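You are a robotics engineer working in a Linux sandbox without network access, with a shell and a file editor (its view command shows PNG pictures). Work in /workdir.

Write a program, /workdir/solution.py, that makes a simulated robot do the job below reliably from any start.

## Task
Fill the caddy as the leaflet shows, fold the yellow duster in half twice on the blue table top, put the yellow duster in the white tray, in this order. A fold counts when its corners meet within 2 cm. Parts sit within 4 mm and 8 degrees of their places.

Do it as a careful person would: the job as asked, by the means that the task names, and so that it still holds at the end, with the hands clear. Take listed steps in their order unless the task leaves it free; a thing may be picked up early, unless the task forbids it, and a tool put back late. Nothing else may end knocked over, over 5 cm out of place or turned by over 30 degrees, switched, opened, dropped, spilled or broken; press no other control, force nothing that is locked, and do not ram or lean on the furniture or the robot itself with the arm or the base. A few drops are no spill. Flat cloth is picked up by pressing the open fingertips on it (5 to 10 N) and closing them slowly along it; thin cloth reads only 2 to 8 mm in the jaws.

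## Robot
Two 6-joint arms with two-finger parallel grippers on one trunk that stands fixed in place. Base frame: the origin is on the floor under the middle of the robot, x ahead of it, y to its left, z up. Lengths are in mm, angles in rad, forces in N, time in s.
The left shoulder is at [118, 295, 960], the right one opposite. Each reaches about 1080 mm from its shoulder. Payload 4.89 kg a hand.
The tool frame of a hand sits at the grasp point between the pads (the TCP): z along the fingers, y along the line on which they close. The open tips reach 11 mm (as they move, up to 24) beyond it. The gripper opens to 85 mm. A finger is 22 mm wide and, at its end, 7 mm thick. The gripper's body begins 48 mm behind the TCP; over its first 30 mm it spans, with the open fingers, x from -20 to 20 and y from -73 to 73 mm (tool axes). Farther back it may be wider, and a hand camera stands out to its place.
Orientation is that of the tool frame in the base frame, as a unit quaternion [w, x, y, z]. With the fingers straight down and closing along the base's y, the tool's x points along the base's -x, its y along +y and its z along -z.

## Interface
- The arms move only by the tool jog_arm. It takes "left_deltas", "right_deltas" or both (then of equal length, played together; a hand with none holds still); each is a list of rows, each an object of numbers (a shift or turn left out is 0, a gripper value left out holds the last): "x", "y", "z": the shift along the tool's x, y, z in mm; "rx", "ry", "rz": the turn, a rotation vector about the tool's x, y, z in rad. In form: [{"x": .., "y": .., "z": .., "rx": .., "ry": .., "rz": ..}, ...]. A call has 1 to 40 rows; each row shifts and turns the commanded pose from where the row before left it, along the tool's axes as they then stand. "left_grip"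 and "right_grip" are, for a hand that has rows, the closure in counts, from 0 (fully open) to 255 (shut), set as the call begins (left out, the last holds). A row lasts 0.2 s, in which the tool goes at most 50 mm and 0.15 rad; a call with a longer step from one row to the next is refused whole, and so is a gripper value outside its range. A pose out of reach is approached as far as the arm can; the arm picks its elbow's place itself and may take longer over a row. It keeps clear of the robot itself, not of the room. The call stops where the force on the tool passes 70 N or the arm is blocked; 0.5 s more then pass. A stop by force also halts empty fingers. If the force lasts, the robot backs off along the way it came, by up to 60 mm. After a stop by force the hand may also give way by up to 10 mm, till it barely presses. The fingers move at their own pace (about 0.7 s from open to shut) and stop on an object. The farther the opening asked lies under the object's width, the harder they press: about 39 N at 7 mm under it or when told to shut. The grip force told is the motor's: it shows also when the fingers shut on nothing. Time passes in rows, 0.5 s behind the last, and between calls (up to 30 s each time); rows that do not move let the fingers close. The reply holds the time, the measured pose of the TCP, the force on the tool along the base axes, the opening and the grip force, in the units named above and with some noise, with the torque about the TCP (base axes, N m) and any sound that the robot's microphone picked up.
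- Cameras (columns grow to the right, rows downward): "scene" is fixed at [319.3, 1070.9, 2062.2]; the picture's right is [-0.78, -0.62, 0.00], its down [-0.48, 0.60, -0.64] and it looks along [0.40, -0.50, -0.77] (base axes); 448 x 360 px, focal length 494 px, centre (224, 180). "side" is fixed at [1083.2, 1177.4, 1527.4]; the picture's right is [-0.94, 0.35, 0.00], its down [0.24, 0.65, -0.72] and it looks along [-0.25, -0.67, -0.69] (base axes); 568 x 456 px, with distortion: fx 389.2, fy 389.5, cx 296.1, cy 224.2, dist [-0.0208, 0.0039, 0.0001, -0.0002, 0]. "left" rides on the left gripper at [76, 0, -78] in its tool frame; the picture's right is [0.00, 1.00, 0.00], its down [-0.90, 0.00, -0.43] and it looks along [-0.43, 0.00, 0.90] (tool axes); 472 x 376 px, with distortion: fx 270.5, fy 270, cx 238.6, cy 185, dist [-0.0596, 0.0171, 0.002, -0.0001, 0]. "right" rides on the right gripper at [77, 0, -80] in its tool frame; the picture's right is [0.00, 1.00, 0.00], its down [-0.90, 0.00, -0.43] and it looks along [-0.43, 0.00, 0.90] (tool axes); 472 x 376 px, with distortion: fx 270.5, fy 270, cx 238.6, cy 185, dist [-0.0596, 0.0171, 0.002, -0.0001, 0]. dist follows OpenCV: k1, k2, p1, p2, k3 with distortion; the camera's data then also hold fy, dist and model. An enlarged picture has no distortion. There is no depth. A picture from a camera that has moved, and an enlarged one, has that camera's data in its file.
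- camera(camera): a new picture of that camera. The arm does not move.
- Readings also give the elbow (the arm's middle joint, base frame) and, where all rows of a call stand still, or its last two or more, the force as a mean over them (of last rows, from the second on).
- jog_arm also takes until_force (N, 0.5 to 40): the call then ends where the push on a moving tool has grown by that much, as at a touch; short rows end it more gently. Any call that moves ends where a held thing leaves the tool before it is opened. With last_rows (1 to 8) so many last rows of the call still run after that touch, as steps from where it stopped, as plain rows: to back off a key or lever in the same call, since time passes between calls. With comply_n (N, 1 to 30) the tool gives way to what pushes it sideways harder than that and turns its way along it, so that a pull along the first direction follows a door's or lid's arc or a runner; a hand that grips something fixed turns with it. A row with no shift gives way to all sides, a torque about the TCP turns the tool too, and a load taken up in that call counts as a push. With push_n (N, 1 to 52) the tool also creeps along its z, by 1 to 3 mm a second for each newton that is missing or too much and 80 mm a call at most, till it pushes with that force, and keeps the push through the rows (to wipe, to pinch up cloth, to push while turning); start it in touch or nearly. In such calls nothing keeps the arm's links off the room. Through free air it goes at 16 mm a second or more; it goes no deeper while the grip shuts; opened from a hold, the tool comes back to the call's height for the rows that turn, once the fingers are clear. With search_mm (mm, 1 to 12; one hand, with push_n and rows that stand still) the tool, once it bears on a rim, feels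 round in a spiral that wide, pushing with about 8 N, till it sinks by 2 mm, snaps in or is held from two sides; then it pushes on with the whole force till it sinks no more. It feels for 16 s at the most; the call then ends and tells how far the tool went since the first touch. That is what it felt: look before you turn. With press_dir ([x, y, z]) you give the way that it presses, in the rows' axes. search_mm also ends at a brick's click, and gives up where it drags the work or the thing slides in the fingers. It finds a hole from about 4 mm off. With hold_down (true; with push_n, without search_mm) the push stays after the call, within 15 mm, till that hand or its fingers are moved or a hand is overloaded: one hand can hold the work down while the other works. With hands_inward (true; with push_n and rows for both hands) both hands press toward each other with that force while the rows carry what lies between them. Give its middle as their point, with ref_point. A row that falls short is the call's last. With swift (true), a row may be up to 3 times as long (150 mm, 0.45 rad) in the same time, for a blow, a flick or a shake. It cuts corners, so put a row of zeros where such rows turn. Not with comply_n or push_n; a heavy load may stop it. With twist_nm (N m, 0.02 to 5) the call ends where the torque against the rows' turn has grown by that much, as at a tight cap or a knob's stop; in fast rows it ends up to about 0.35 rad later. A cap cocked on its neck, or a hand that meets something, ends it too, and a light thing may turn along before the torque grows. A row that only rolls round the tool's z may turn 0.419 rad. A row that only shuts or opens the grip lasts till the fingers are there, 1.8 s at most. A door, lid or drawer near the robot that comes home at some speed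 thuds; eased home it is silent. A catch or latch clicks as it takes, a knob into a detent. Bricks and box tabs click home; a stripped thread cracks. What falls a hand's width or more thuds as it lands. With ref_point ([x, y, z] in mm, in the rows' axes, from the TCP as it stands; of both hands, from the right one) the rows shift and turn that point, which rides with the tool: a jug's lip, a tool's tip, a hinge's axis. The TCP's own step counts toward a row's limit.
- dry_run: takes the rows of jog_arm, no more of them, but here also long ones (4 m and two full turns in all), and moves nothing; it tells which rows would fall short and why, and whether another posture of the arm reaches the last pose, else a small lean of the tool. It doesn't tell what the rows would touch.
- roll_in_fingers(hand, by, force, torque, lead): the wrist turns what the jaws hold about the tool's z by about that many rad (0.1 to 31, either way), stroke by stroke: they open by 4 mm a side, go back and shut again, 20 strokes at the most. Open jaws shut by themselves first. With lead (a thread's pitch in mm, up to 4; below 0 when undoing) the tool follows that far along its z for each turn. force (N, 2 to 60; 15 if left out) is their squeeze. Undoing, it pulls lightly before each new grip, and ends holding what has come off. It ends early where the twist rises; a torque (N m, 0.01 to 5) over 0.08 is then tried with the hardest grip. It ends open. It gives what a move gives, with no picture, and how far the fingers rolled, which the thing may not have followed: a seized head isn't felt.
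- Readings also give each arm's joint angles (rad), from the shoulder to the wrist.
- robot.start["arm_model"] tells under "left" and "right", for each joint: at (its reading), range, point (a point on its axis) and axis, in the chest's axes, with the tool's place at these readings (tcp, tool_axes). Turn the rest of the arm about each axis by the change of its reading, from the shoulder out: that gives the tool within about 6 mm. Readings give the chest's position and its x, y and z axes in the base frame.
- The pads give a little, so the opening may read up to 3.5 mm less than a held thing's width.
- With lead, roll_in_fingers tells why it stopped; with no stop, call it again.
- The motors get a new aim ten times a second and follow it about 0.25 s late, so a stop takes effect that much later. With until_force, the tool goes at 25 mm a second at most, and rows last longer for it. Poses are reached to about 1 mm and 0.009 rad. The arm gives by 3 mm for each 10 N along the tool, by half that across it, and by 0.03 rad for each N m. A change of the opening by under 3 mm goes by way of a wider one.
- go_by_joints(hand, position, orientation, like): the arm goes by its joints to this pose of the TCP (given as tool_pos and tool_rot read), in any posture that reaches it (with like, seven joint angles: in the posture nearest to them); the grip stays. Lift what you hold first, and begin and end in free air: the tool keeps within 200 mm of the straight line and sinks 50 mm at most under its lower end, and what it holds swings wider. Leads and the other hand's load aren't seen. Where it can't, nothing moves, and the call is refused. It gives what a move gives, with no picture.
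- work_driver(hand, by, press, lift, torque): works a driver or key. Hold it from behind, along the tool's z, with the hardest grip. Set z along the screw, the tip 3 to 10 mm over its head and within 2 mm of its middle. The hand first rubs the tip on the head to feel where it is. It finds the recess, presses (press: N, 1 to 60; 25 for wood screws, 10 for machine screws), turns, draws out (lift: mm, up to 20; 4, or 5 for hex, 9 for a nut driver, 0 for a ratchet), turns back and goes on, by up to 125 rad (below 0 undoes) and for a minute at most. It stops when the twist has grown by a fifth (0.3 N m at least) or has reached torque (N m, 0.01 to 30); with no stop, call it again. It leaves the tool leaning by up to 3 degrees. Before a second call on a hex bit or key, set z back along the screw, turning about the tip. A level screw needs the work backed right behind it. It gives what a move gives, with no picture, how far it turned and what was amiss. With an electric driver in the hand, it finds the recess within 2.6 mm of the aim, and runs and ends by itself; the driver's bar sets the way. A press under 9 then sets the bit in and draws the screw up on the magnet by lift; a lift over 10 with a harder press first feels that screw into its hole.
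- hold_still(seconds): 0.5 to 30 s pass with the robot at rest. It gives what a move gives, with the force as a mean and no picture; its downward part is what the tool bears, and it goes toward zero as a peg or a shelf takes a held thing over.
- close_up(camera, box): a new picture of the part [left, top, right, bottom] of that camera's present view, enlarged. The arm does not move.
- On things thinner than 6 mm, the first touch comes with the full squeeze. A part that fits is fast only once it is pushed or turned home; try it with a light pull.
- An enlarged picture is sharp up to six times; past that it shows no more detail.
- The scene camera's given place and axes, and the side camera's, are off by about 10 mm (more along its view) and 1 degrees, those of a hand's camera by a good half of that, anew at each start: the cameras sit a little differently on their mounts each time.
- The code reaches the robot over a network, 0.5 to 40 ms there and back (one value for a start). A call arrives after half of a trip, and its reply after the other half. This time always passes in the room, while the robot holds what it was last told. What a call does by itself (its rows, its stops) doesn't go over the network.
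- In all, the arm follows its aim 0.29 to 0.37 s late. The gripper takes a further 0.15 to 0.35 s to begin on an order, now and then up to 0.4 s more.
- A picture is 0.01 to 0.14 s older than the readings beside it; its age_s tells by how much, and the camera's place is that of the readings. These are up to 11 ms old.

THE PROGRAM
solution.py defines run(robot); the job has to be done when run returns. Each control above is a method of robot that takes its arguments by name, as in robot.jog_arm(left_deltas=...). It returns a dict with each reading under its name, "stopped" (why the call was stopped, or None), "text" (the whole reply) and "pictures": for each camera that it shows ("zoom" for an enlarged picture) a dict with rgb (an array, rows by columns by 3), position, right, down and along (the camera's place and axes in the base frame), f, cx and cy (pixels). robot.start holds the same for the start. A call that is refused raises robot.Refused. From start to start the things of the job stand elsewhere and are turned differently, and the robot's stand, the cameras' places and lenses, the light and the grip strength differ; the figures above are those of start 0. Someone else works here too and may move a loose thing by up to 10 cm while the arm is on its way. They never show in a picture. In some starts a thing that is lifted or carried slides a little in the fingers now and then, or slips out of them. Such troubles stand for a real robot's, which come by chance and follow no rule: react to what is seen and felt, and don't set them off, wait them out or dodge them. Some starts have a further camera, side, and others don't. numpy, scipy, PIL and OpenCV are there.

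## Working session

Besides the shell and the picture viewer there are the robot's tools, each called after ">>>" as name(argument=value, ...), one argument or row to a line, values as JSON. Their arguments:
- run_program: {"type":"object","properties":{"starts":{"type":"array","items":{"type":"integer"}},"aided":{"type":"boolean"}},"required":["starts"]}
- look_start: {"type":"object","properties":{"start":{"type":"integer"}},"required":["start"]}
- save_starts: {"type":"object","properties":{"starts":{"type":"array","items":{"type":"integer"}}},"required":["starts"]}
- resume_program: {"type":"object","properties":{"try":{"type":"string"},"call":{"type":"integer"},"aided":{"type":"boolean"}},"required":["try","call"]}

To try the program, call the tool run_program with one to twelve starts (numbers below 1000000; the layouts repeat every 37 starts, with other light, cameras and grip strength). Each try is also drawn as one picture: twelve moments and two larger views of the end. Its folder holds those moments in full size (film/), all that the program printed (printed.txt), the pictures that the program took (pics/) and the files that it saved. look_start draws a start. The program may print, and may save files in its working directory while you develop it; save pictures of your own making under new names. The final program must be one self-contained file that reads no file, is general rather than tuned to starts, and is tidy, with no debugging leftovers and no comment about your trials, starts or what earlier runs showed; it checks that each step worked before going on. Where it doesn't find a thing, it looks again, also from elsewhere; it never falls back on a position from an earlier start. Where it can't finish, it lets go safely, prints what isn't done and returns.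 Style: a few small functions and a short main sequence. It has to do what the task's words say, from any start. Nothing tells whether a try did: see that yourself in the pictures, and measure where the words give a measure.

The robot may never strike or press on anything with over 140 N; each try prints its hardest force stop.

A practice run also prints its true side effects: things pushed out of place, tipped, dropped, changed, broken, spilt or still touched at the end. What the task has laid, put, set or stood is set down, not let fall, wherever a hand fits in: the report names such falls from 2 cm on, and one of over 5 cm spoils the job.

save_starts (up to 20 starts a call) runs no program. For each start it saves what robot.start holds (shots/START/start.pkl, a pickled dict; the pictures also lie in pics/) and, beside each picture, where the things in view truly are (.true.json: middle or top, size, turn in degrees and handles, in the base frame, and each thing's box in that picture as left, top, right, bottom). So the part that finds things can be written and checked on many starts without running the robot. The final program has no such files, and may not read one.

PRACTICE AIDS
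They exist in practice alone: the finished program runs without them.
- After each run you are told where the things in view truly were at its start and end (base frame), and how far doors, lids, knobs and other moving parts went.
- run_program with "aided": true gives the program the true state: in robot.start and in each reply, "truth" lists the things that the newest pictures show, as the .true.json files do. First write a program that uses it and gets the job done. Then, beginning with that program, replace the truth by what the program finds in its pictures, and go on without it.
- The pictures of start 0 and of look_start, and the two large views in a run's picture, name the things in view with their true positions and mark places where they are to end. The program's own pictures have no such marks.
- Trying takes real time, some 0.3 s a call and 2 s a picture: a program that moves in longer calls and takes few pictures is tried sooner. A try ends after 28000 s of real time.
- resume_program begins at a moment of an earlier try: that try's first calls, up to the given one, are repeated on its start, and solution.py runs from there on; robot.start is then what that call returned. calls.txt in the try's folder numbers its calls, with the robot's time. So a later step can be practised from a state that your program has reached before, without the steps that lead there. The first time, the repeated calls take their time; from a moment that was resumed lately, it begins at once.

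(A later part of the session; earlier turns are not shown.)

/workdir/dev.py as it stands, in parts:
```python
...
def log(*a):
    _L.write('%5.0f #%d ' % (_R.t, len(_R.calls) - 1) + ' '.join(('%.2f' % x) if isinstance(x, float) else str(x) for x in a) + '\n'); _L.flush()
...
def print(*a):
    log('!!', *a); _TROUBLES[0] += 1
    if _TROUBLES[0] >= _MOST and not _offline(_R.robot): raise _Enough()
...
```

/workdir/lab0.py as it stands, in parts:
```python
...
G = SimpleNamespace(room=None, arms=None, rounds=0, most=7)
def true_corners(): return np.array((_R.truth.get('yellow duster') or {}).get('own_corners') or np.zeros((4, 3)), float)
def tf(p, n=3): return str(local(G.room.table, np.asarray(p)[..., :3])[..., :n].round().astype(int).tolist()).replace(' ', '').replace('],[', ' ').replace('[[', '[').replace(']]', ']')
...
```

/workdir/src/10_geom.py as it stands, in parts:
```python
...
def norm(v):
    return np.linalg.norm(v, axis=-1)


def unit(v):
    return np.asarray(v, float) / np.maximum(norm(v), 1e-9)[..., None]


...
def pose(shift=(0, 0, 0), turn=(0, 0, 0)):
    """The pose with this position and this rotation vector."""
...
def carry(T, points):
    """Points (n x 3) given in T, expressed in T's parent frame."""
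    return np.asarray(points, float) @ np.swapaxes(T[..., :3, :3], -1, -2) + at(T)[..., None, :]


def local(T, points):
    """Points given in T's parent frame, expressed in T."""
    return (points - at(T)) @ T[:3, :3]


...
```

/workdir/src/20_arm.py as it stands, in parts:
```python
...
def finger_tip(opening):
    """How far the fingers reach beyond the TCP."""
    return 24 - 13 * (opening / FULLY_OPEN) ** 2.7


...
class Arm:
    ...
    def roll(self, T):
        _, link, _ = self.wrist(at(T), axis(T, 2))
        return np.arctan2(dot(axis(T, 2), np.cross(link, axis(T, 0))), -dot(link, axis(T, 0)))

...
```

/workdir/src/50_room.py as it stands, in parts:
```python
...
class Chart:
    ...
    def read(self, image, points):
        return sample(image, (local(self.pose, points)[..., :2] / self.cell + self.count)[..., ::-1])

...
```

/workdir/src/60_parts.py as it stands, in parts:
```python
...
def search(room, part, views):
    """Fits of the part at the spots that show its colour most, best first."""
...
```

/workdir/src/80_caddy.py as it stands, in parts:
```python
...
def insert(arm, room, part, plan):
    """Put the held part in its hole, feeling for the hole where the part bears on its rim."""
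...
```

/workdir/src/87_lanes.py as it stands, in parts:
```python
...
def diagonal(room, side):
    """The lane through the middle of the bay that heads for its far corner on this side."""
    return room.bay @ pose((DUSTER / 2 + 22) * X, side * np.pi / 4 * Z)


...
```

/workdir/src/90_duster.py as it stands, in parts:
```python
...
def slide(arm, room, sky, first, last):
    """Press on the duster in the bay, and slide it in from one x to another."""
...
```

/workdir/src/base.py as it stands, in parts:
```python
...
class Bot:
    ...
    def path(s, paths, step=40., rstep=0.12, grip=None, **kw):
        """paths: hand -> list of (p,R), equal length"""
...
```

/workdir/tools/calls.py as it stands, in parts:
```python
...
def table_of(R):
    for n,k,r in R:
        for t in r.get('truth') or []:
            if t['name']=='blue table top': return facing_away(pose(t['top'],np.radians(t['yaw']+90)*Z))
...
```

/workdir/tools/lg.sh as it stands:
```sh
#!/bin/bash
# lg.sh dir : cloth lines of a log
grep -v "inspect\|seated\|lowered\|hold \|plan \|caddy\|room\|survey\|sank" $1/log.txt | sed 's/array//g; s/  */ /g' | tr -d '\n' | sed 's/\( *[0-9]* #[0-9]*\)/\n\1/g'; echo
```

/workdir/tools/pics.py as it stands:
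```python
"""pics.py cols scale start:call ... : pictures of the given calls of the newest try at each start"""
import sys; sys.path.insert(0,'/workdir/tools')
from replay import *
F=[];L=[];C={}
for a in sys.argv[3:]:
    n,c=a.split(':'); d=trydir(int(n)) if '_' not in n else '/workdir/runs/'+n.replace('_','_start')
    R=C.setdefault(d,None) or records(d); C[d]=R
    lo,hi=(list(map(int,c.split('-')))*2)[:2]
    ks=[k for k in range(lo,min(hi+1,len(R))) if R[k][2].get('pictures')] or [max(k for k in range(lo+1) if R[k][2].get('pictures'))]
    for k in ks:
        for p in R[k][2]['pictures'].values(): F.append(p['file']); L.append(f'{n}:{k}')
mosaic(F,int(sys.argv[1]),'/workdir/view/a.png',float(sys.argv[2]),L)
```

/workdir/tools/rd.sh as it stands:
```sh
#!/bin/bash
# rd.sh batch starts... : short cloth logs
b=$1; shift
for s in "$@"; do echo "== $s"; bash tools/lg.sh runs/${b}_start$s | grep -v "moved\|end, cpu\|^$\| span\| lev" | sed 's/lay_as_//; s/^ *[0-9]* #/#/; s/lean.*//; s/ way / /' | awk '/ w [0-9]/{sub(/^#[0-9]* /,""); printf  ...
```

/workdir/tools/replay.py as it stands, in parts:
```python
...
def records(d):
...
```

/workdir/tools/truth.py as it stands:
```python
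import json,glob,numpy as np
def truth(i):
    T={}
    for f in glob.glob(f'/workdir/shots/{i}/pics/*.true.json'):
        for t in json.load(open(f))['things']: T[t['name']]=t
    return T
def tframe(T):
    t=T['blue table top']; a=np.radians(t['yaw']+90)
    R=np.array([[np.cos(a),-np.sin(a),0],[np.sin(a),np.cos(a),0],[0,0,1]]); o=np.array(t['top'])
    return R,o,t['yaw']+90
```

View /workdir/view/a.png

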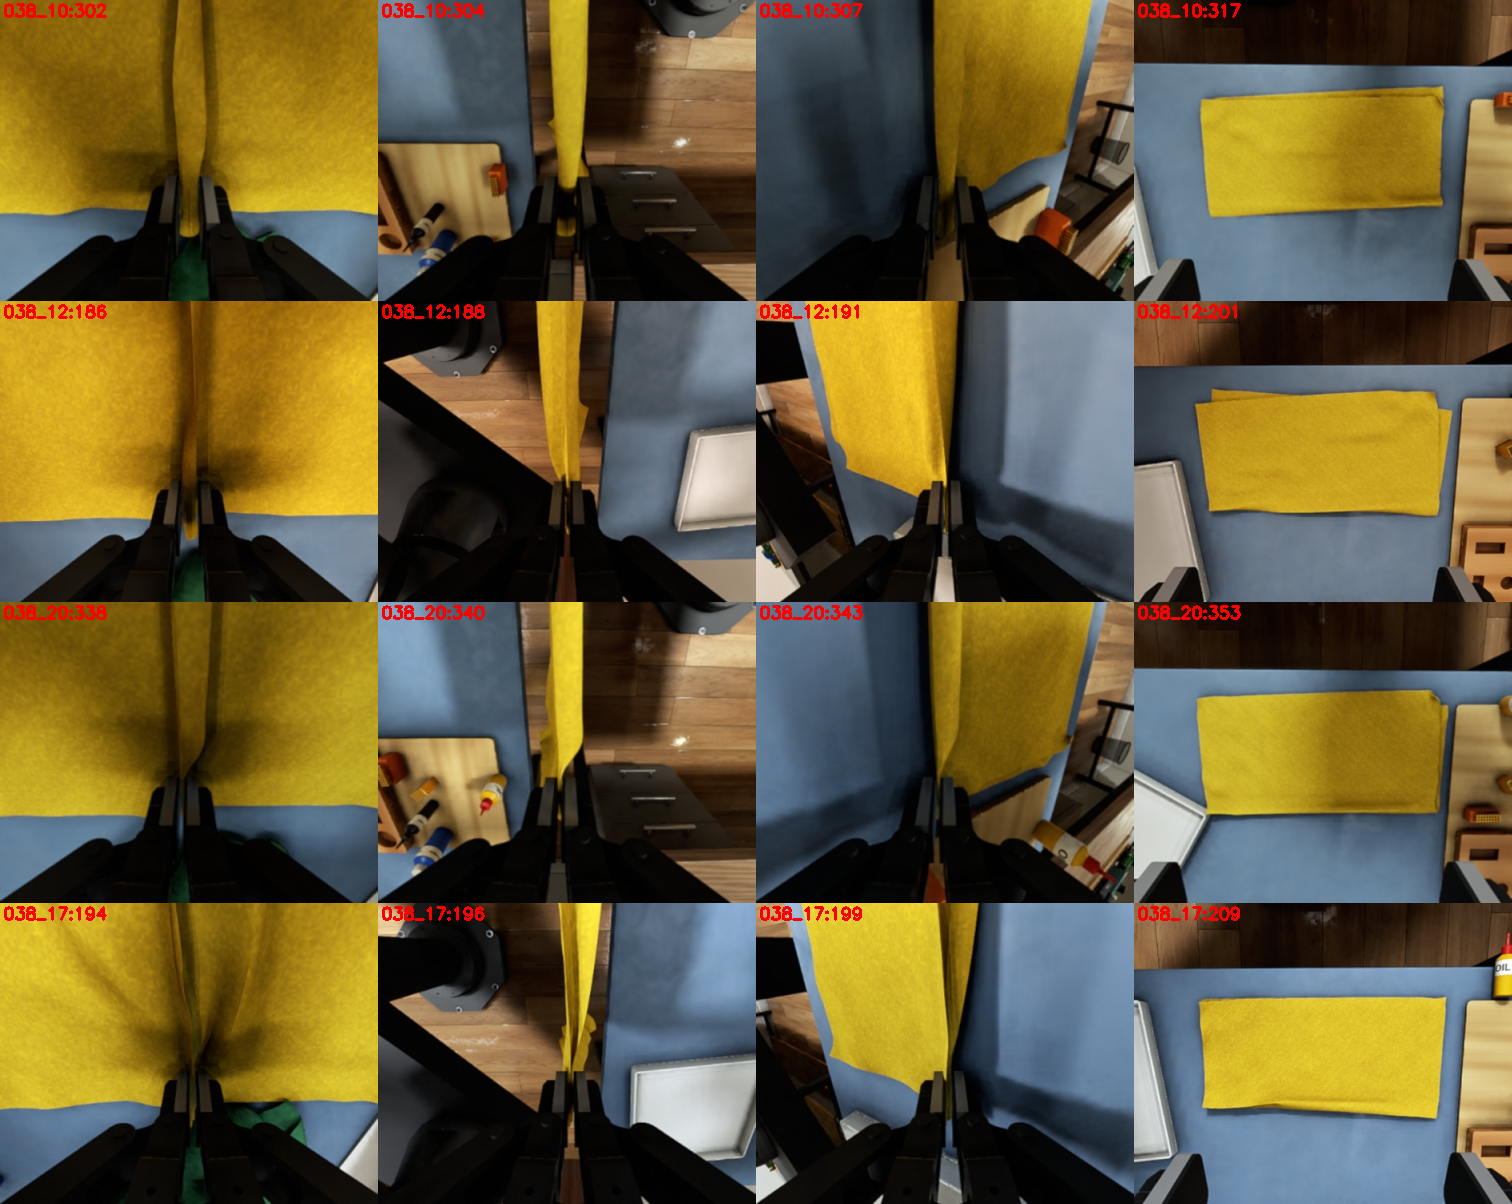

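```bash
cd /workdir; cat tools/calls.py; sed -n 1,30p tools/replay.py; cat src/75_look.py; grep -n "def travel" -A32 src/*.py | cut -d- -f3- | head -60
```

```text
"""calls.py start a b : readings of calls a..b in the table frame"""
import sys; sys.path.insert(0,'/workdir/tools')
from cases import *
from data import *
S=build(); use(S,globals()); np.set_printoptions(suppress=True,precision=1,linewidth=220)
def table_of(R):
    for n,k,r in R:
        for t in r.get('truth') or []:
            if t['name']=='blue table top': return facing_away(pose(t['top'],np.radians(t['yaw']+90)*Z))
if __name__=='__main__':
  n=sys.argv[1]; d=trydir(int(n)) if '_' not in n else '/workdir/runs/'+n.replace('_','_start')
  R=records(d); T=table_of(R)
  for k in range(int(sys.argv[2]),int(sys.argv[3])+1):
    name,kw,r=R[k]
    if 'left_tool_pos' not in r or name in('camera','close_up'): continue
    s=''
    for a in ('left','right'):
        if a+'_deltas' in kw or name!='jog_arm':
            P=pose(r[a+'_tool_pos'],Rotation.from_quat(np.roll(r[a+'_tool_rot'],-1)).as_rotvec()); w=r[a+'_grip_width']
            s+=' %s tip%s w%.1f g%.0f F%s'%(a[0],local(T,carry(P,[finger_tip(w)*Z])[0]),w,r[a+'_gripper_force'],np.array(r[a+'_ft_force']))
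    print(k,'%.1f'%r['time_s'],{q.replace('_deltas',''):v for q,v in kw.items() if q!='press_dir'},s,(r.get('stopped') or '')[:25])
"""replay(dir, hook): run the current sources offline on a try's recorded replies."""
import sys; sys.path.insert(0,'/workdir/tools')
from data import *
class Stop(BaseException): pass
def records(d):
    f=open(d+'/rec.pkl','rb'); out=[]
    while True:
        try: out.append(pickle.load(f))
        except Exception: break
    files=sorted((x for x in glob.glob(d+'/pics/*.png') if '/000_' not in x),key=lambda x:int(x.split('/')[-1].split('_')[0]))
    slots=[p for n,k,r in out[1:] for p in r.get('pictures',{}).values()]
    for p,x in zip(slots[::-1],files[::-1]): p['file']=x
    for n,p in out[0][2]['pictures'].items(): p['file']=d+f'/pics/000_{n}.png'
    return out
def decode(r):
    r=dict(r); r['pictures']={n:dict(p,rgb=cv2.imread(p['file'])[:,:,::-1].copy()) for n,p in r['pictures'].items()}; return r
class Replay:
    replay=True
    class Refused(Exception): pass
    def __init__(s,d,until=None): s.recs=records(d); s.start=decode(s.recs[0][2]); s.k=0; s.until=until
    def __getattr__(s,name):
        def call(**k):
            s.k+=1
            if s.k>=len(s.recs) or (s.until and s.k>s.until): raise Stop()
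            n,_,r=s.recs[s.k]
            if n!=name: print('diverged at',s.k,n,name); raise Stop()
            if 'refused' in r: raise s.Refused(r['refused'])
            return decode(r)
        return call
def trydir(n):


# ---------------------------------------------------------------- looking round

def go_to_look(arm, table, target, offset, turn=0, sky=None):
    """Aim the camera at the target from this offset in the table's axes, or from as near to there as the arm gets."""
    eye = target + table[:3, :3] @ offset
    for _ in range(40):
        T = sight_pose(eye, target, bearing(axis(table, 0)) + turn)
        if not arm.reaches(T):
            eye = eye + 15 * level(arm.shoulder - eye)
        elif sky and sky.hand_gap(arm, T, FULLY_OPEN, 12) < 20:
            eye = eye + 12 * Z - 6 * axis(table, 0)
        else:
            break
    opening = None if arm.holds else FULLY_OPEN
    if sky:
        travel(arm, sky, T, opening=opening, speed=240)
    else:
        arm.go(T, opening=opening, speed=240)


def look(arm, table, target, offset, turn=0, width=None, sky=None):
    go_to_look(arm, table, target, offset, turn, sky)
    return snap(arm, target if width else None, width)


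def park(arm):
    arm.go(frame(np.array([440, 450 * arm.side, 1100]), -X, -Z), speed=240)


def find_table(robot, arms):
    """The table's rough pose from the fixed cameras; if they don't show it, again with the arms drawn back."""
    pictures = robot.start["pictures"]
    names = [name for name in pictures if name not in ("left", "right")]
    for _ in range(2):
        in_the_way = np.concatenate([arm.links(arm.pose) for arm in arms])
        views = [View(pictures[name], in_the_way=in_the_way) for name in names]
        table, match = find_rectangle(views, "table", TABLE_HALF + 20, Chart(pose((600, 0, TABLE_HEIGHT)), (1300, 1500), 20))
        if match > 0.2:
            return facing_away(table)
        for arm in arms:
            park(arm)
        pictures = {name: robot.camera(camera=name)["pictures"][name] for name in names}
    raise Trouble("the blue table was not found")


def best_caddy(views, table):
    finds = [find_caddy(view, table) for view in views if view.shows["wood"].mean() > 0.04]
    return max(finds, key=lambda find: find[1], default=(table, 0))


def overview(arm, table):
    """Pictures of the whole table from high up, and the pose of the caddy in them."""
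    views = []
    for x, ys in ((-150, (-390, -130, 130, 390)), (-50, (260, 0, -260))):
        views += [look(arm, table, carry(table, [(x, y, 0)])[0], (-130, 0, 470)) for y in ys]
        caddy, match = best_caddy(views[-len(ys):], table)
        if match > 22:
            return views, caddy
    raise Trouble("the caddy was not found")


def explore(arm, table):
    """Calibrate the hand's camera on the caddy's holes, and find the big things on the table."""
    views, caddy = overview(arm, table)
    stands = (((-30, 110, 270), -1.3), ((-10, 0, 290), 0), ((-30, -110, 270), 1.3), ((-150, 0, 250), 0))
    near = [look(arm, caddy, at(caddy), offset, turn, 190) for offset, turn in stands]
    views += [look(arm, caddy, carry(caddy, [(-40, y, 0)])[0], (-30, 0, 300)) for y in (-130, 130)]
    caddy, edges = fit_edges(CADDY, caddy, near + views, (12, 12, 9, 9, 6, 6, 4, 3, 2, 1.5, 1.5), (30, 30, 30, 0, 0, 0.1), calibrate=True)
    if fit_edges(CADDY, caddy, near, (1.5,), np.zeros(6))[1] < 0.5:
        raise Trouble("the camera could not be calibrated on the caddy")
    table = shifted(table, (at(caddy)[2] - CADDY.height - BOARD_HEIGHT - at(table)[2]) * Z)
    room = Room(locate(views, "table", TABLE_HALF, Chart(table, TABLE_HALF + 200, 10)))
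    room.caddy = caddy
    room.board = locate(views, "wood", BOARD_HALF, Chart(shifted(room.table, BOARD_HEIGHT * Z), TABLE_HALF, 6))
    room.tray = locate(views, "white", TRAY_HALF, Chart(shifted(room.table, TRAY_HEIGHT * Z), TABLE_HALF, 6))
    room.map_duster(views)
    room.map_clutter(views)
    return room


def track_caddy(room, views, start):
    """Fit the caddy anew, from this pose, to the rims that the parts leave in sight; they move along with it."""
    placed = [part for part in PARTS if part.placed]
    views = [view.without([carry(hole_of(start, part), part.shape.corners.clip([-99, -99, CADDY.depth], None))
                           for part in placed]) for view in views]
    caddy, edges = fit_edges(CADDY, start, views, (6, 4, 3, 2, 1.5, 1.5), (3, 3, 0, 0, 0, 0.01))
    if edges > 0.45 and norm(carry(caddy, CADDY.points) - carry(room.caddy, CADDY.points)).max() > 1.5:
        room.caddy = caddy
        for part in placed:
            part.pose = hole_of(caddy, part)
    return edges > 0.45


def survey(arm, room, whole_table=False):
    """Look over the board and its surroundings, or over the whole table, and find the parts that are still loose."""
    middle = 0 if whole_table else local(room.table, at(room.board))[1] - 40
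    front = [(-200, y, -110) for y in np.arange(-450, 451, 180) if whole_table or abs(y) < 300]
    back = [(-100 + 60 * whole_table, y, -10) for y in np.arange(420, -421, -210) if whole_table or abs(y) < 300]
    sky = Skyline(room, PARTS)
    views = [look(arm, room.table, carry(room.table, [(x, middle + y, 0)])[0], (lean, 0, 320), sky=sky)
             for x, y, lean in front + back]
    if not track_caddy(room, views, room.caddy):
        track_caddy(room, views, best_caddy(views, room.table)[0])
    room.map_duster(views)
    for view in views:
        room.weigh(view)
    for part in sorted(PARTS, key=lambda part: (not part.placed, PLAINEST_FIRST.index(part.shape.colours[0]))):
        if not part.placed:
            fits = search(room, part, views)
            part.leads = [T for score, _, T in fits[:3] if score > 0.14]
            part.pose = part.leads[0] if part.leads else None
        for view in views if part.pose is not None else ():
            explain(view, part)


def close_look(arm, room, part, offset):
    """An enlarged picture of the part, without the parts that stand in front of it."""
    middle = middle_of(part)
    view = look(arm, room.table, middle, offset, width=55 + 0.7 * part.shape.height, sky=Skyline(room, PARTS))
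    nearer = lambda other: norm((middle_of(other) - at(view.camera))[:2]) < norm((middle - at(view.camera))[:2])
    view = view.without([carry(other.pose, other.shape.corners) for other in PARTS if other.placed and nearer(other)])
    room.weigh(view)
    return view


def inspect(arm, room, part):
    """Follow the part's leads till enlarged pictures show it, and fit its pose to them; returns the pictures."""
    for part.pose in part.leads:
        views = []
        for offset in ((-90, 70, 220), (10, -70, 230), (-100, -50, 210)):
            views.append(close_look(arm, room, part, offset))
            if len(views) > 1:
                spots = middle_of(part) + grid(range(-15, 16, 3), range(-15, 16, 3), [0])
                poses = [part.pose, *likely_poses(room, part.shape, views, spots)]
                _, edges, T = best_fit(room, part.shape, views, poses, 12)
                if edges > 0.5:
                    part.pose, part.leads = T, [T]
                    return views
    part.pose, part.leads = None, []
    raise Trouble(f"the {part.name} was not found")
src/70_plan.py:49:def travel(arm, sky, goal, load=None, opening=None, speed=200, low=False):
    """Go up as far as is needed to pass over everything, then across, then down to the goal."""
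    start = arm.pose
    lowest = max(0 if low else at(start)[2], at(goal)[2], 0 if load is not None else sky.base + 135)
    for height in lowest + np.arange(0, 300, 12):
        up, over = (arm.within_reach(shifted(T, (height - at(T)[2]) * Z)) for T in (start, goal))
        path = np.r_[[up], arm.between(up, over, 40)]
        gap = sky.hand_gap(arm, path, max(arm.opening, opening or 0), 12).min()
        if gap > 12 and (load is None or sky.gap(carry(path, load), 12).min() > 12):
            return arm.go(up, over, goal, speed=speed, opening=opening)
    raise Trouble("there is no free way")


def symmetries(shape):
    """The poses that lay the shape on itself."""
    turns = pose(turn=np.outer(np.arange(0, 6.2, np.pi / (12 if shape.round else 1)), Z))
    return turns if shape.ends_differ else np.r_[turns, turns @ pose(shape.height * Z, np.pi * X)]


def grasps(shape):
    """For each pair of sides: the width, tool poses in the shape's frame that hold it there, and their costs."""
    widest = shape.rings[:, :2].max(axis=0)
    top = shape.rings[shape.rings[:, 0] > 0.9 * widest[0], 2].max()
    pad = grid(np.linspace(-10, 10, 7), [0], -np.arange(1.5, 35, 3))
    for side in range(1 if shape.round else 2):
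        width, span, along = 2 * widest[1 - side], 3.3 if shape.round else widest[side], (X, Y)[side]
        offsets = np.arange(-4, 5) * (max(span, 10) / 4)
        pitch, offset, height = grid(np.arange(-12, 12) * np.pi / 12, offsets, np.arange(top, 0, -1.5 - top / 25)).T[..., None]
        fingers = np.sin(pitch) * along - np.cos(pitch) * Z
        tips = frame(offset * along + height * Z, np.cross(np.cross(Z, along), fingers), fingers)
        touch = carry(tips, pad)
        touching = (np.abs(touch @ along) < span) & (touch[..., 2] > 0) & (touch[..., 2] < top)
        count = np.maximum(touching.sum(axis=1), 1)

src/kin0.py:32:def travel(b, goals, step=40., **kw):
    """goals: hand -> list of (p,R); roll-aware interpolation"""
    cur = {h: b.pose(h) for h in goals}; out = {h: [] for h in goals}
    for k in range(len(next(iter(goals.values())))):
        n = 1; seg = {}
        for h in goals:
            p0, R0 = cur[h]; p1, R1 = goals[h][k]; p1 = np.asarray(p1, float)
            q0, q1 = roll_of(h, p0, R0), np.clip(roll_of(h, p1, R1), -3.0, 3.0)
            seg[h] = (p0, p1, R0[:, 2], R1[:, 2], q0, q1); cur[h] = (p1, R1)
            n = max(n, np.linalg.norm(p1 - p0) / step, (abs(q1 - q0) + np.linalg.norm(R1[:, 2] - R0[:, 2])) / .11)
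        n = int(np.ceil(n))
        for h in goals:
            p0, p1, z0, z1, q0, q1 = seg[h]
            for t in np.arange(1, n + 1) / n:
                p = p0 + t * (p1 - p0); z = unit(z0 + t * (z1 - z0))
                out[h].append((p, with_roll(h, p, z, q0 + t * (q1 - q0))))
    return b.path(out, step=49., rstep=.149, **kw)

LOG = open('log.txt', 'w')
class X(Bot):
    def __init__(s, robot):
        super().__init__(robot); s.t0 = time.time()
        s.T = {t['name']: t for t in s.last['truth']}
        t = s.T.get('blue table top') or (s.cam('scene') and s.true('blue table top')); s.a = np.radians(t['yaw'] + 90); s.R = rz(s.a); s.o = np.array(t['top'])
        s.yaw = {}
    def W(s, p): return s.o + s.R @ np.asarray(p, float)
```

```bash
cd /workdir; cat > tools/folds.py <<'E'
"""folds.py batch...: per fold: pinch centring, readings, per-corner offsets (long +, outward +)"""
import sys,re; sys.path.insert(0,'/workdir/tools')
from calls import *
def corners(r,T):
    for t in r.get('truth') or []:
        if t['name']=='yellow duster' and t.get('own_corners'): return local(T,np.array(t['own_corners'],float))
def tips(r,T):
    out=[]
    for a in ('left','right'):
        P=pose(r[a+'_tool_pos'],Rotation.from_quat(np.roll(r[a+'_tool_rot'],-1)).as_rotvec()); out.append((local(T,carry(P,[finger_tip(r[a+'_grip_width'])*Z])[0]),T[:3,:3].T@P[:3,2],r[a+'_grip_width']))
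    return out
for b in sys.argv[1:]:
  for d in sorted(glob.glob(f'/workdir/runs/{b}_start*')):
    R=records(d); T=table_of(R); L=open(d+'/log.txt').read().split('\n'); top=None
    for i,l in enumerate(L):
        m=re.search(r'#(\d+) +way fold ',l)
        if not m: continue
        c=int(m.group(1)); nxt=[x for x in L[i+1:] if 'SEE' in x or '!!' in x]
        if not nxt or '!!' in nxt[0]: continue
        e=int(re.search(r'#(\d+)',nxt[0]).group(1))
        C0=next(x for x in (corners(R[k][2],T) for k in range(c,0,-1)) if x is not None); C1=next(x for x in (corners(R[k][2],T) for k in range(e,0,-1)) if x is not None)
        k0=next(k for k in range(c,e) if R[k][1].get('left_grip')==255); kr=next(k for k in range(k0+1,e) if 150<R[k][1].get('left_grip',255)<200)
        op=R[k0-1][2]['left_grip_width']; P0=np.array([t[0] for t in tips(R[k0-1][2],T)]); E=tips(R[kr-1][2],T); P1=np.array([t[0] for t in E])
        u=unit((P0[0]-P0[1])*[1,1,0]); n=np.cross(u,Z); v=unit((P1[0]-P1[1])*[1,1,0]); f=np.cross(v,Z)   # n -> f (forward side = underside)
        under=(C0-P0.mean(0))@n>0; two=np.sort(norm(C0[:,None]-C0)[np.triu_indices(4,1)])[1]<70
        lng=-(C1-P1.mean(0))@f; lat=(C1-P1.mean(0))@v
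        hang=[corners(R[k][2],T) for k in range(k0,kr) if R[k][0]=='camera']; H=hang[1][:,2] if len(hang)>2 and hang[1] is not None else np.zeros(4)
        s=''
        if not two:
            top=~under; left=(C0-P0.mean(0))@u>0
            for h,side in ((0,left),(1,~left)):
                if (side&under).sum()!=1 or (side&~under).sum()!=1: continue
                a,bb=np.flatnonzero(side&~under)[0],np.flatnonzero(side&under)[0]; sg=1-2*h
                s+=' |%s w%.1f off%+3.0f len%3.0f top-under: hang%+3.0f long%+3.0f out%+3.0f z%2.0f/%2.0f'%('LR'[h],E[h][2],(P0[h]-C0[side].mean(0))@n,norm(C0[a]-C0[bb]),H[bb]-H[a],lng[a]-lng[bb],sg*(lat[a]-lat[bb]),C1[a,2],C1[bb,2])
        elif top is not None:
            o=[np.flatnonzero(q)[0] for q in (top&under,~top&under,~top&~under,top&~under) if q.any()]
            off=[(p-C0.mean(0))@n for p in P0]; sg=np.sign(lat.mean()); h=int(sg<0)
            fm=lambda x:','.join('%d'%round(y) for y in x[o]-x.mean())
            s=' w%.1f(open) %.1f off%+.0f %+.0f lean%+.0f | Au,Bu,Bt,At before long %s out %s | hang %s long %s out %s z %s SPREAD %d'%(E[h][2],E[1-h][2],off[h],off[1-h],np.degrees(np.arcsin(-E[h][1]@f)),fm(np.abs((C0-C0.mean(0))@n)),fm(sg*(C0-C0.mean(0))@u),fm(-H),fm(lng),fm(sg*lat),','.join('%d'%z for z in C1[o,2]),norm(C1[:,None]-C1).max())
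        print(d[-12:].split('/')[-1].replace('_start','_'),'F%d'%(1+two),'o%d'%op,s)
E
python3 tools/folds.py 035 036 038 > /tmp/f.txt; grep F1 /tmp/f.txt; grep F2 /tmp/f.txt
```

```text
035_15 F1 o70  |L w3.8 off +2 len324 top-under: hang +0 long+10 out+14 z 1/ 6 |R w2.6 off -1 len331 top-under: hang +0 long+13 out-10 z 4/ 3
035_20 F1 o70  |L w2.2 off +8 len323 top-under: hang +0 long +2 out +1 z13/ 1 |R w3.6 off +1 len330 top-under: hang +0 long -1 out +1 z 3/ 1
035_22 F1 o69  |L w2.8 off +3 len325 top-under: hang +0 long -2 out -2 z 3/ 1 |R w2.4 off -1 len331 top-under: hang +0 long +2 out +6 z11/ 9
036_10 F1 o71  |L w2.7 off -5 len300 top-under: hang +0 long -2 out -2 z 4/ 2 |R w3.1 off -5 len330 top-under: hang +0 long -8 out -4 z13/ 1
036_20 F1 o70  |L w3.2 off +4 len325 top-under: hang +0 long +2 out +7 z 6/ 1 |R w3.4 off +5 len321 top-under: hang +0 long +7 out-16 z 1/ 1
036_22 F1 o71  |L w2.9 off -1 len333 top-under: hang +0 long -1 out +1 z 2/ 1 |R w3.6 off +2 len333 top-under: hang +0 long +9 out-10 z 1/ 4
036_4 F1 o70  |L w2.7 off -2 len329 top-under: hang +0 long +8 out-12 z 1/ 1 |R w2.7 off +3 len333 top-under: hang +0 long -1 out +2 z 6/ 1
036_7 F1 o71  |L w3.5 off +2 len317 top-under: hang +0 long-12 out+23 z 1/ 1 |R w4.1 off +5 len331 top-under: hang +0 long+22 out-24 z 1/ 3
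036_9 F1 o70  |L w2.9 off -3 len322 top-under: hang +0 long +5 out -8 z 4/ 1 |R w3.2 off -2 len328 top-under: hang +0 long +0 out +4 z 7/ 1
035_22 F2 o70  w4.4(open) 3.9 off-1 -1 lean+6 | Au,Bu,Bt,At before long 3,-3,1,-1 out -2,-4,4,2 | hang 0,0,0,0 long -6,2,3,0 out 9,-3,0,-5 z 1,3,5,11 SPREAD 18
036_10 F2 o71  w4.3(open) 3.6 off-1 -1 lean+13 | Au,Bu,Bt,At before long -2,2,1,-1 out -7,1,4,2 | hang 0,0,0,0 long -2,2,1,-1 out -1,1,-1,1 z 3,5,7,7 SPREAD 5
036_4 F2 o70  w4.3(open) 3.7 off+3 +3 lean-22 | Au,Bu,Bt,At before long -6,6,-1,1 out 4,-3,0,-1 | hang 0,0,0,0 long -15,4,4,7 out 6,-4,-1,-1 z 4,1,3,7 SPREAD 23
036_9 F2 o71  w4.2(open) 4.6 off+1 +1 lean-22 | Au,Bu,Bt,At before long -4,4,-2,2 out 4,-1,-2,-2 | hang 0,0,0,0 long -14,4,4,7 out 5,-1,-4,-1 z 1,1,3,9 SPREAD 22Traceback (most recent call last):
  File "/workdir/tools/folds.py", line 23, in <module>
    op=R[k0-1][2]['left_grip_width']; P0=np.array([t[0] for t in tips(R[k0-1][2],T)]); E=tips(R[kr-1][2],T); P1=np.array([t[0] for t in E])
                                                                                         ~~~~^^^^^^^^^^^^^^
  File "/workdir/tools/folds.py", line 10, in tips
    P=pose(r[a+'_tool_pos'],Rotation.from_quat(np.roll(r[a+'_tool_rot'],-1)).as_rotvec()); out.append((local(T,carry(P,[finger_tip(r[a+'_grip_width'])*Z])[0]),T[:3,:3].T@P[:3,2],r[a+'_grip_width']))
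           ~^^^^^^^^^^^^^^^
KeyError: 'left_tool_pos'
```

```bash
cd /workdir; sed -i "s/E=tips(R\[kr-1\]\[2\],T)/E=tips(next(R[k][2] for k in range(kr-1,0,-1) if R[k][0]=='jog_arm'),T)/" tools/folds.py; python3 tools/folds.py 038 > /tmp/f.txt; grep F1 /tmp/f.txt; grep F2 /tmp/f.txt
```

```text
038_10 F1 o52  |L w10.0 off -4 len327 top-under: hang-22 long-20 out -8 z17/ 1 |R w2.3 off +5 len331 top-under: hang +3 long +1 out -3 z 2/ 1
038_12 F1 o52  |L w2.7 off -0 len327 top-under: hang+19 long+24 out-29 z 9/ 1 |R w2.7 off -2 len336 top-under: hang-23 long-21 out+23 z 6/ 1
038_17 F1 o52  |L w2.9 off +3 len330 top-under: hang +3 long +8 out -1 z 6/ 1 |R w3.3 off -2 len329 top-under: hang +2 long -4 out -1 z13/ 1
038_18 F1 o52  |L w2.2 off +0 len332 top-under: hang +7 long +6 out-14 z 2/ 1 |R w3.1 off -3 len335 top-under: hang-23 long-23 out+13 z 8/ 1
038_20 F1 o52  |L w2.5 off +0 len325 top-under: hang+13 long+13 out-27 z12/ 1 |R w3.0 off -0 len332 top-under: hang +1 long +4 out +9 z 2/ 1
038_22 F1 o70  |L w2.3 off +5 len325 top-under: hang+16 long-21 out+10 z11/ 1 |R w3.3 off -5 len333 top-under: hang +2 long +0 out-13 z 3/ 2
038_34 F1 o52  |L w2.5 off +1 len334 top-under: hang +5 long -2 out -1 z11/ 1 |R w2.4 off +2 len334 top-under: hang+13 long+12 out-10 z 1/ 2
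038_6 F1 o71  |L w2.7 off -2 len323 top-under: hang +1 long+10 out -6 z 1/ 1 |R w2.5 off -1 len332 top-under: hang +3 long -3 out +3 z 7/ 1
038_7 F1 o70  |L w2.5 off +3 len323 top-under: hang +4 long -5 out +3 z 6/ 1 |R w3.8 off +0 len328 top-under: hang -1 long -4 out -7 z 8/ 1
038_10 F2 o56  w3.6(open) 3.4 off-0 -0 lean+15 | Au,Bu,Bt,At before long -2,2,4,-4 out 1,0,9,-11 | hang -5,19,-3,-11 long -7,19,-2,-10 out 5,-19,13,2 z 1,11,2,18 SPREAD 39
038_12 F2 o56  w10.0(open) 5.3 off-0 -0 lean-22 | Au,Bu,Bt,At before long -14,14,-11,11 out 6,-18,17,-4 | hang -31,21,23,-13 long -27,16,21,-10 out 38,-45,-30,37 z 1,-14,-16,5 SPREAD 95
038_17 F2 o56  w3.6(open) 3.3 off-1 -1 lean-23 | Au,Bu,Bt,At before long -1,1,0,0 out 6,-2,0,-4 | hang -4,13,-1,-8 long -12,11,0,1 out 8,-9,1,0 z 1,3,3,17 SPREAD 28
038_20 F2 o56  w2.8(open) 3.2 off-4 -4 lean+7 | Au,Bu,Bt,At before long 5,-5,14,-14 out -1,-4,-4,9 | hang -7,17,21,-32 long -9,20,22,-33 out 23,-42,-22,41 z 5,3,1,12 SPREAD 98
038_22 F2 o71  w5.0(open) 3.9 off-4 -4 lean+7 | Au,Bu,Bt,At before long -6,6,-4,4 out 2,3,8,-13 | hang -6,11,-11,5 long -11,6,-4,10 out 4,2,9,-14 z 1,1,3,13 SPREAD 30
038_34 F2 o56  w4.1(open) 3.3 off-1 -1 lean+22 | Au,Bu,Bt,At before long -5,5,0,0 out 1,-11,6,4 | hang -5,3,2,0 long -8,3,4,1 out 2,-4,2,1 z 4,2,4,14 SPREAD 13
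038_6 F2 o70  w4.3(open) 4.0 off-1 -1 lean-29 | Au,Bu,Bt,At before long -3,3,-1,1 out 5,-4,1,-2 | hang -8,4,4,0 long -12,2,4,5 out 7,1,-4,-4 z 1,1,2,13 SPREAD 23
038_7 F2 o69  w3.9(open) 3.2 off+5 +5 lean+32 | Au,Bu,Bt,At before long 2,-2,4,-4 out 12,17,-13,-16 | hang -3,1,8,-6 long -4,3,7,-6 out -6,-1,3,4 z 1,8,12,13 SPREAD 18
```

```bash
cd /workdir
cat tools/outl.py; grep -h "room" runs/038_start*/log.txt | cut -c1-110; for s in 10 28 4; do bash tools/rd.sh 038 $s | sed -n 5,8p; done; python3 tools/pics.py 4 0.8 038_10:84 038_10:110 038_10:137 038_10:162 038_28:82 038_28:116 038_4:88 038_4:123 037_7:75 037_7:99 038_18:82 038_6:83
```

```text
import sys,time; sys.path.insert(0,'/workdir/tools')
from replay import *
from truth import truth
S=build(); use(S,globals())
def get(name,k):
    d='/workdir/runs/'+name.replace('_','_start'); R=records(d); lay=int(name.split('_')[1])%37
    k=max(j for j in range(min(k+1,len(R))) if R[j][2].get('pictures'))
    rd={}
    for n,kw,r in R[:k+1]: rd.update({a:b for a,b in r.items() if a!='pictures'})
    T=truth(lay); t=T['blue table top']; tab=facing_away(pose(t['top'],np.radians(t['yaw']+90)*Z))
    st=pickle.load(open(f'/workdir/shots/{lay}/start.pkl','rb')); r0=dict(st)
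    arms=sorted([Arm(types.SimpleNamespace(start=st),n,r0) for n in ('left','right')],key=lambda a:norm(a.shoulder-at(tab))); r0.update(rd)
    tr=[t for n,kw,r in R[:k+1] for t in r.get('truth') or [] if t['name']=='yellow duster'][-1]
    return View(list(decode(R[k][2])['pictures'].values())[0],arms[0]),tab,np.array(tr['own_corners'],float)
ims=[];L=[]
for a in sys.argv[1:]:
    n,k=a.split(':'); v,tab,C=get(n,int(k))
    chart=Chart(shifted(tab,2*Z),TABLE_HALF+10,1); share,seen=chart.share([v],duster_pixels); patch=next(blobs(share>0.5))
    cells=max(cv2.findContours(np.uint8(patch),cv2.RETR_EXTERNAL,cv2.CHAIN_APPROX_NONE)[0],key=len)[:,0]
    D=Duster(ndimage.gaussian_filter1d(chart.points[cells[:,1],cells[:,0]],1,axis=0,mode='wrap'))
    im=bgr(v)
    for p in v.project(D.outline): im[int(round(p[1]))%im.shape[0],int(round(p[0]))%im.shape[1]]=(255,0,0)
    for p,b in zip(v.project(D.tips),D.bluntness): cv2.circle(im,tuple(p.round().astype(int).tolist()),5,(0,0,255),1); cv2.putText(im,'%.1f'%b,tuple((p+6).astype(int).tolist()),0,0.4,(255,255,255))
    cv2.polylines(im,[v.project(D.corners).round().astype(np.int32)],True,(0,255,0))
    for p in v.project(C): cv2.drawMarker(im,tuple(p.round().astype(int).tolist()),(255,0,255),0,7)
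    for e,_,p in D.legs(): cv2.line(im,*[tuple(q.round().astype(int).tolist()) for q in v.project(np.array([e,p]))],(255,255,255))
    print(a,'share %.2f'%D.share,D.size.round(),D.sides.round(),'rag %.0f'%D.ragged,[t for t in range(3) if D.lies_folded(t)],[round(norm(a-b)) for a,_,b in D.legs()],'true',norm(C-np.roll(C,1,0)).round())
    ims.append(im);L.append(a)
mosaic(ims,4,'/workdir/view/a.png',0.9,L)
   50 #31 room [875.7 254.1 740.5] 0.06 caddy [ 1.2 -0.1 11.5] mount [-0.3  2.9  1.9]
   50 #31 room [ 692.4 -545.4  740. ] -44.93 caddy [ 0.2 -0.1 11. ] mount [ 2.3 -3.7 -7.5]
   49 #31 room [875.  255.1 739.8] 0.02 caddy [-0.2  1.1 10.8] mount [-0.8  1.7  4.9]
   47 #31 room [ 726.8 -509.3  739.5] -44.91 caddy [-1.2 -0.1 10.5] mount [-1.5  3.3 -3.7]
   49 #31 room [ 692.2 -544.9  739.3] -44.93 caddy [ 0.   0.1 10.3] mount [ 2.8 -0.5  0.8]
   50 #31 room [924.4 244.3 739.7] 0.02 caddy [ 0.  -1.2 10.7] mount [3.3 2.7 5.9]
   48 #31 room [975.6 195.8 739.3] -0.00 caddy [ 0.4  1.5 10.3] mount [ 4.6 -3.2  1. ]
   50 #31 room [ 763.  -473.9  740.1] -44.88 caddy [-0.1  0.1 11.1] mount [ 3.7 -2.6 -6.1]
   49 #31 room [874.2 153.4 739.7] 0.04 caddy [-0.9 -0.7 10.7] mount [-3.  -4.6  1.3]
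   48 #31 room [ 692.6 -545.6  740.5] -44.92 caddy [ 0.4  0.2 11.5] mount [ 4.5  2.4 -2.9]
   48 #31 room [ 763.6 -544.8  739.7] -44.92 caddy [ 0.4  0.  10.7] mount [-0.4  4.5  0.6]
   50 #31 room [860.8 151.2 740.5] 1.71 caddy [ 0.6 -1.1 11.5] mount [-6.6  2.6 13.7]
#67 weak 2.9/5
#68 weak 7.6/0 w 2.1/14 2.5/20
#84 SEE 0.48 [237. 427.] rag 151 TRI [-274,110,1 -247,-198,26 -257,121,4 45,93,0]
#85 sheet lr [-269,79 -244,-190] [60,90 60,-170] 
#82 SEE 0.48 [302. 322.] rag 208 TRI [-258,-197,1 42,-185,14 -270,-185,3 -244,97,1]
#83 sheet rl [31,-179 -228,-194] [-65,-170 -65,90]  w 1.5/38 2.9/39
#101 slide r [-175,-40] [-50,-40] 
#116 SEE 0.45 [295. 319.] rag 206 [9,102,25 39,-190,2 70,131,5 -201,58,19]
#66 triangle rl [-73,-97 -222,16] [24,-179 -262,107]  w 2.0/23 1.9/24
#88 SEE 0.48 [303. 327.] rag 213 TRI [-253,-191,1 51,-180,1 -282,-180,2 -240,99,1]
#89 sheet rl [-239,-188 -266,85] [-80,-188 -80,116] 
#96 weak 5.0/3
```

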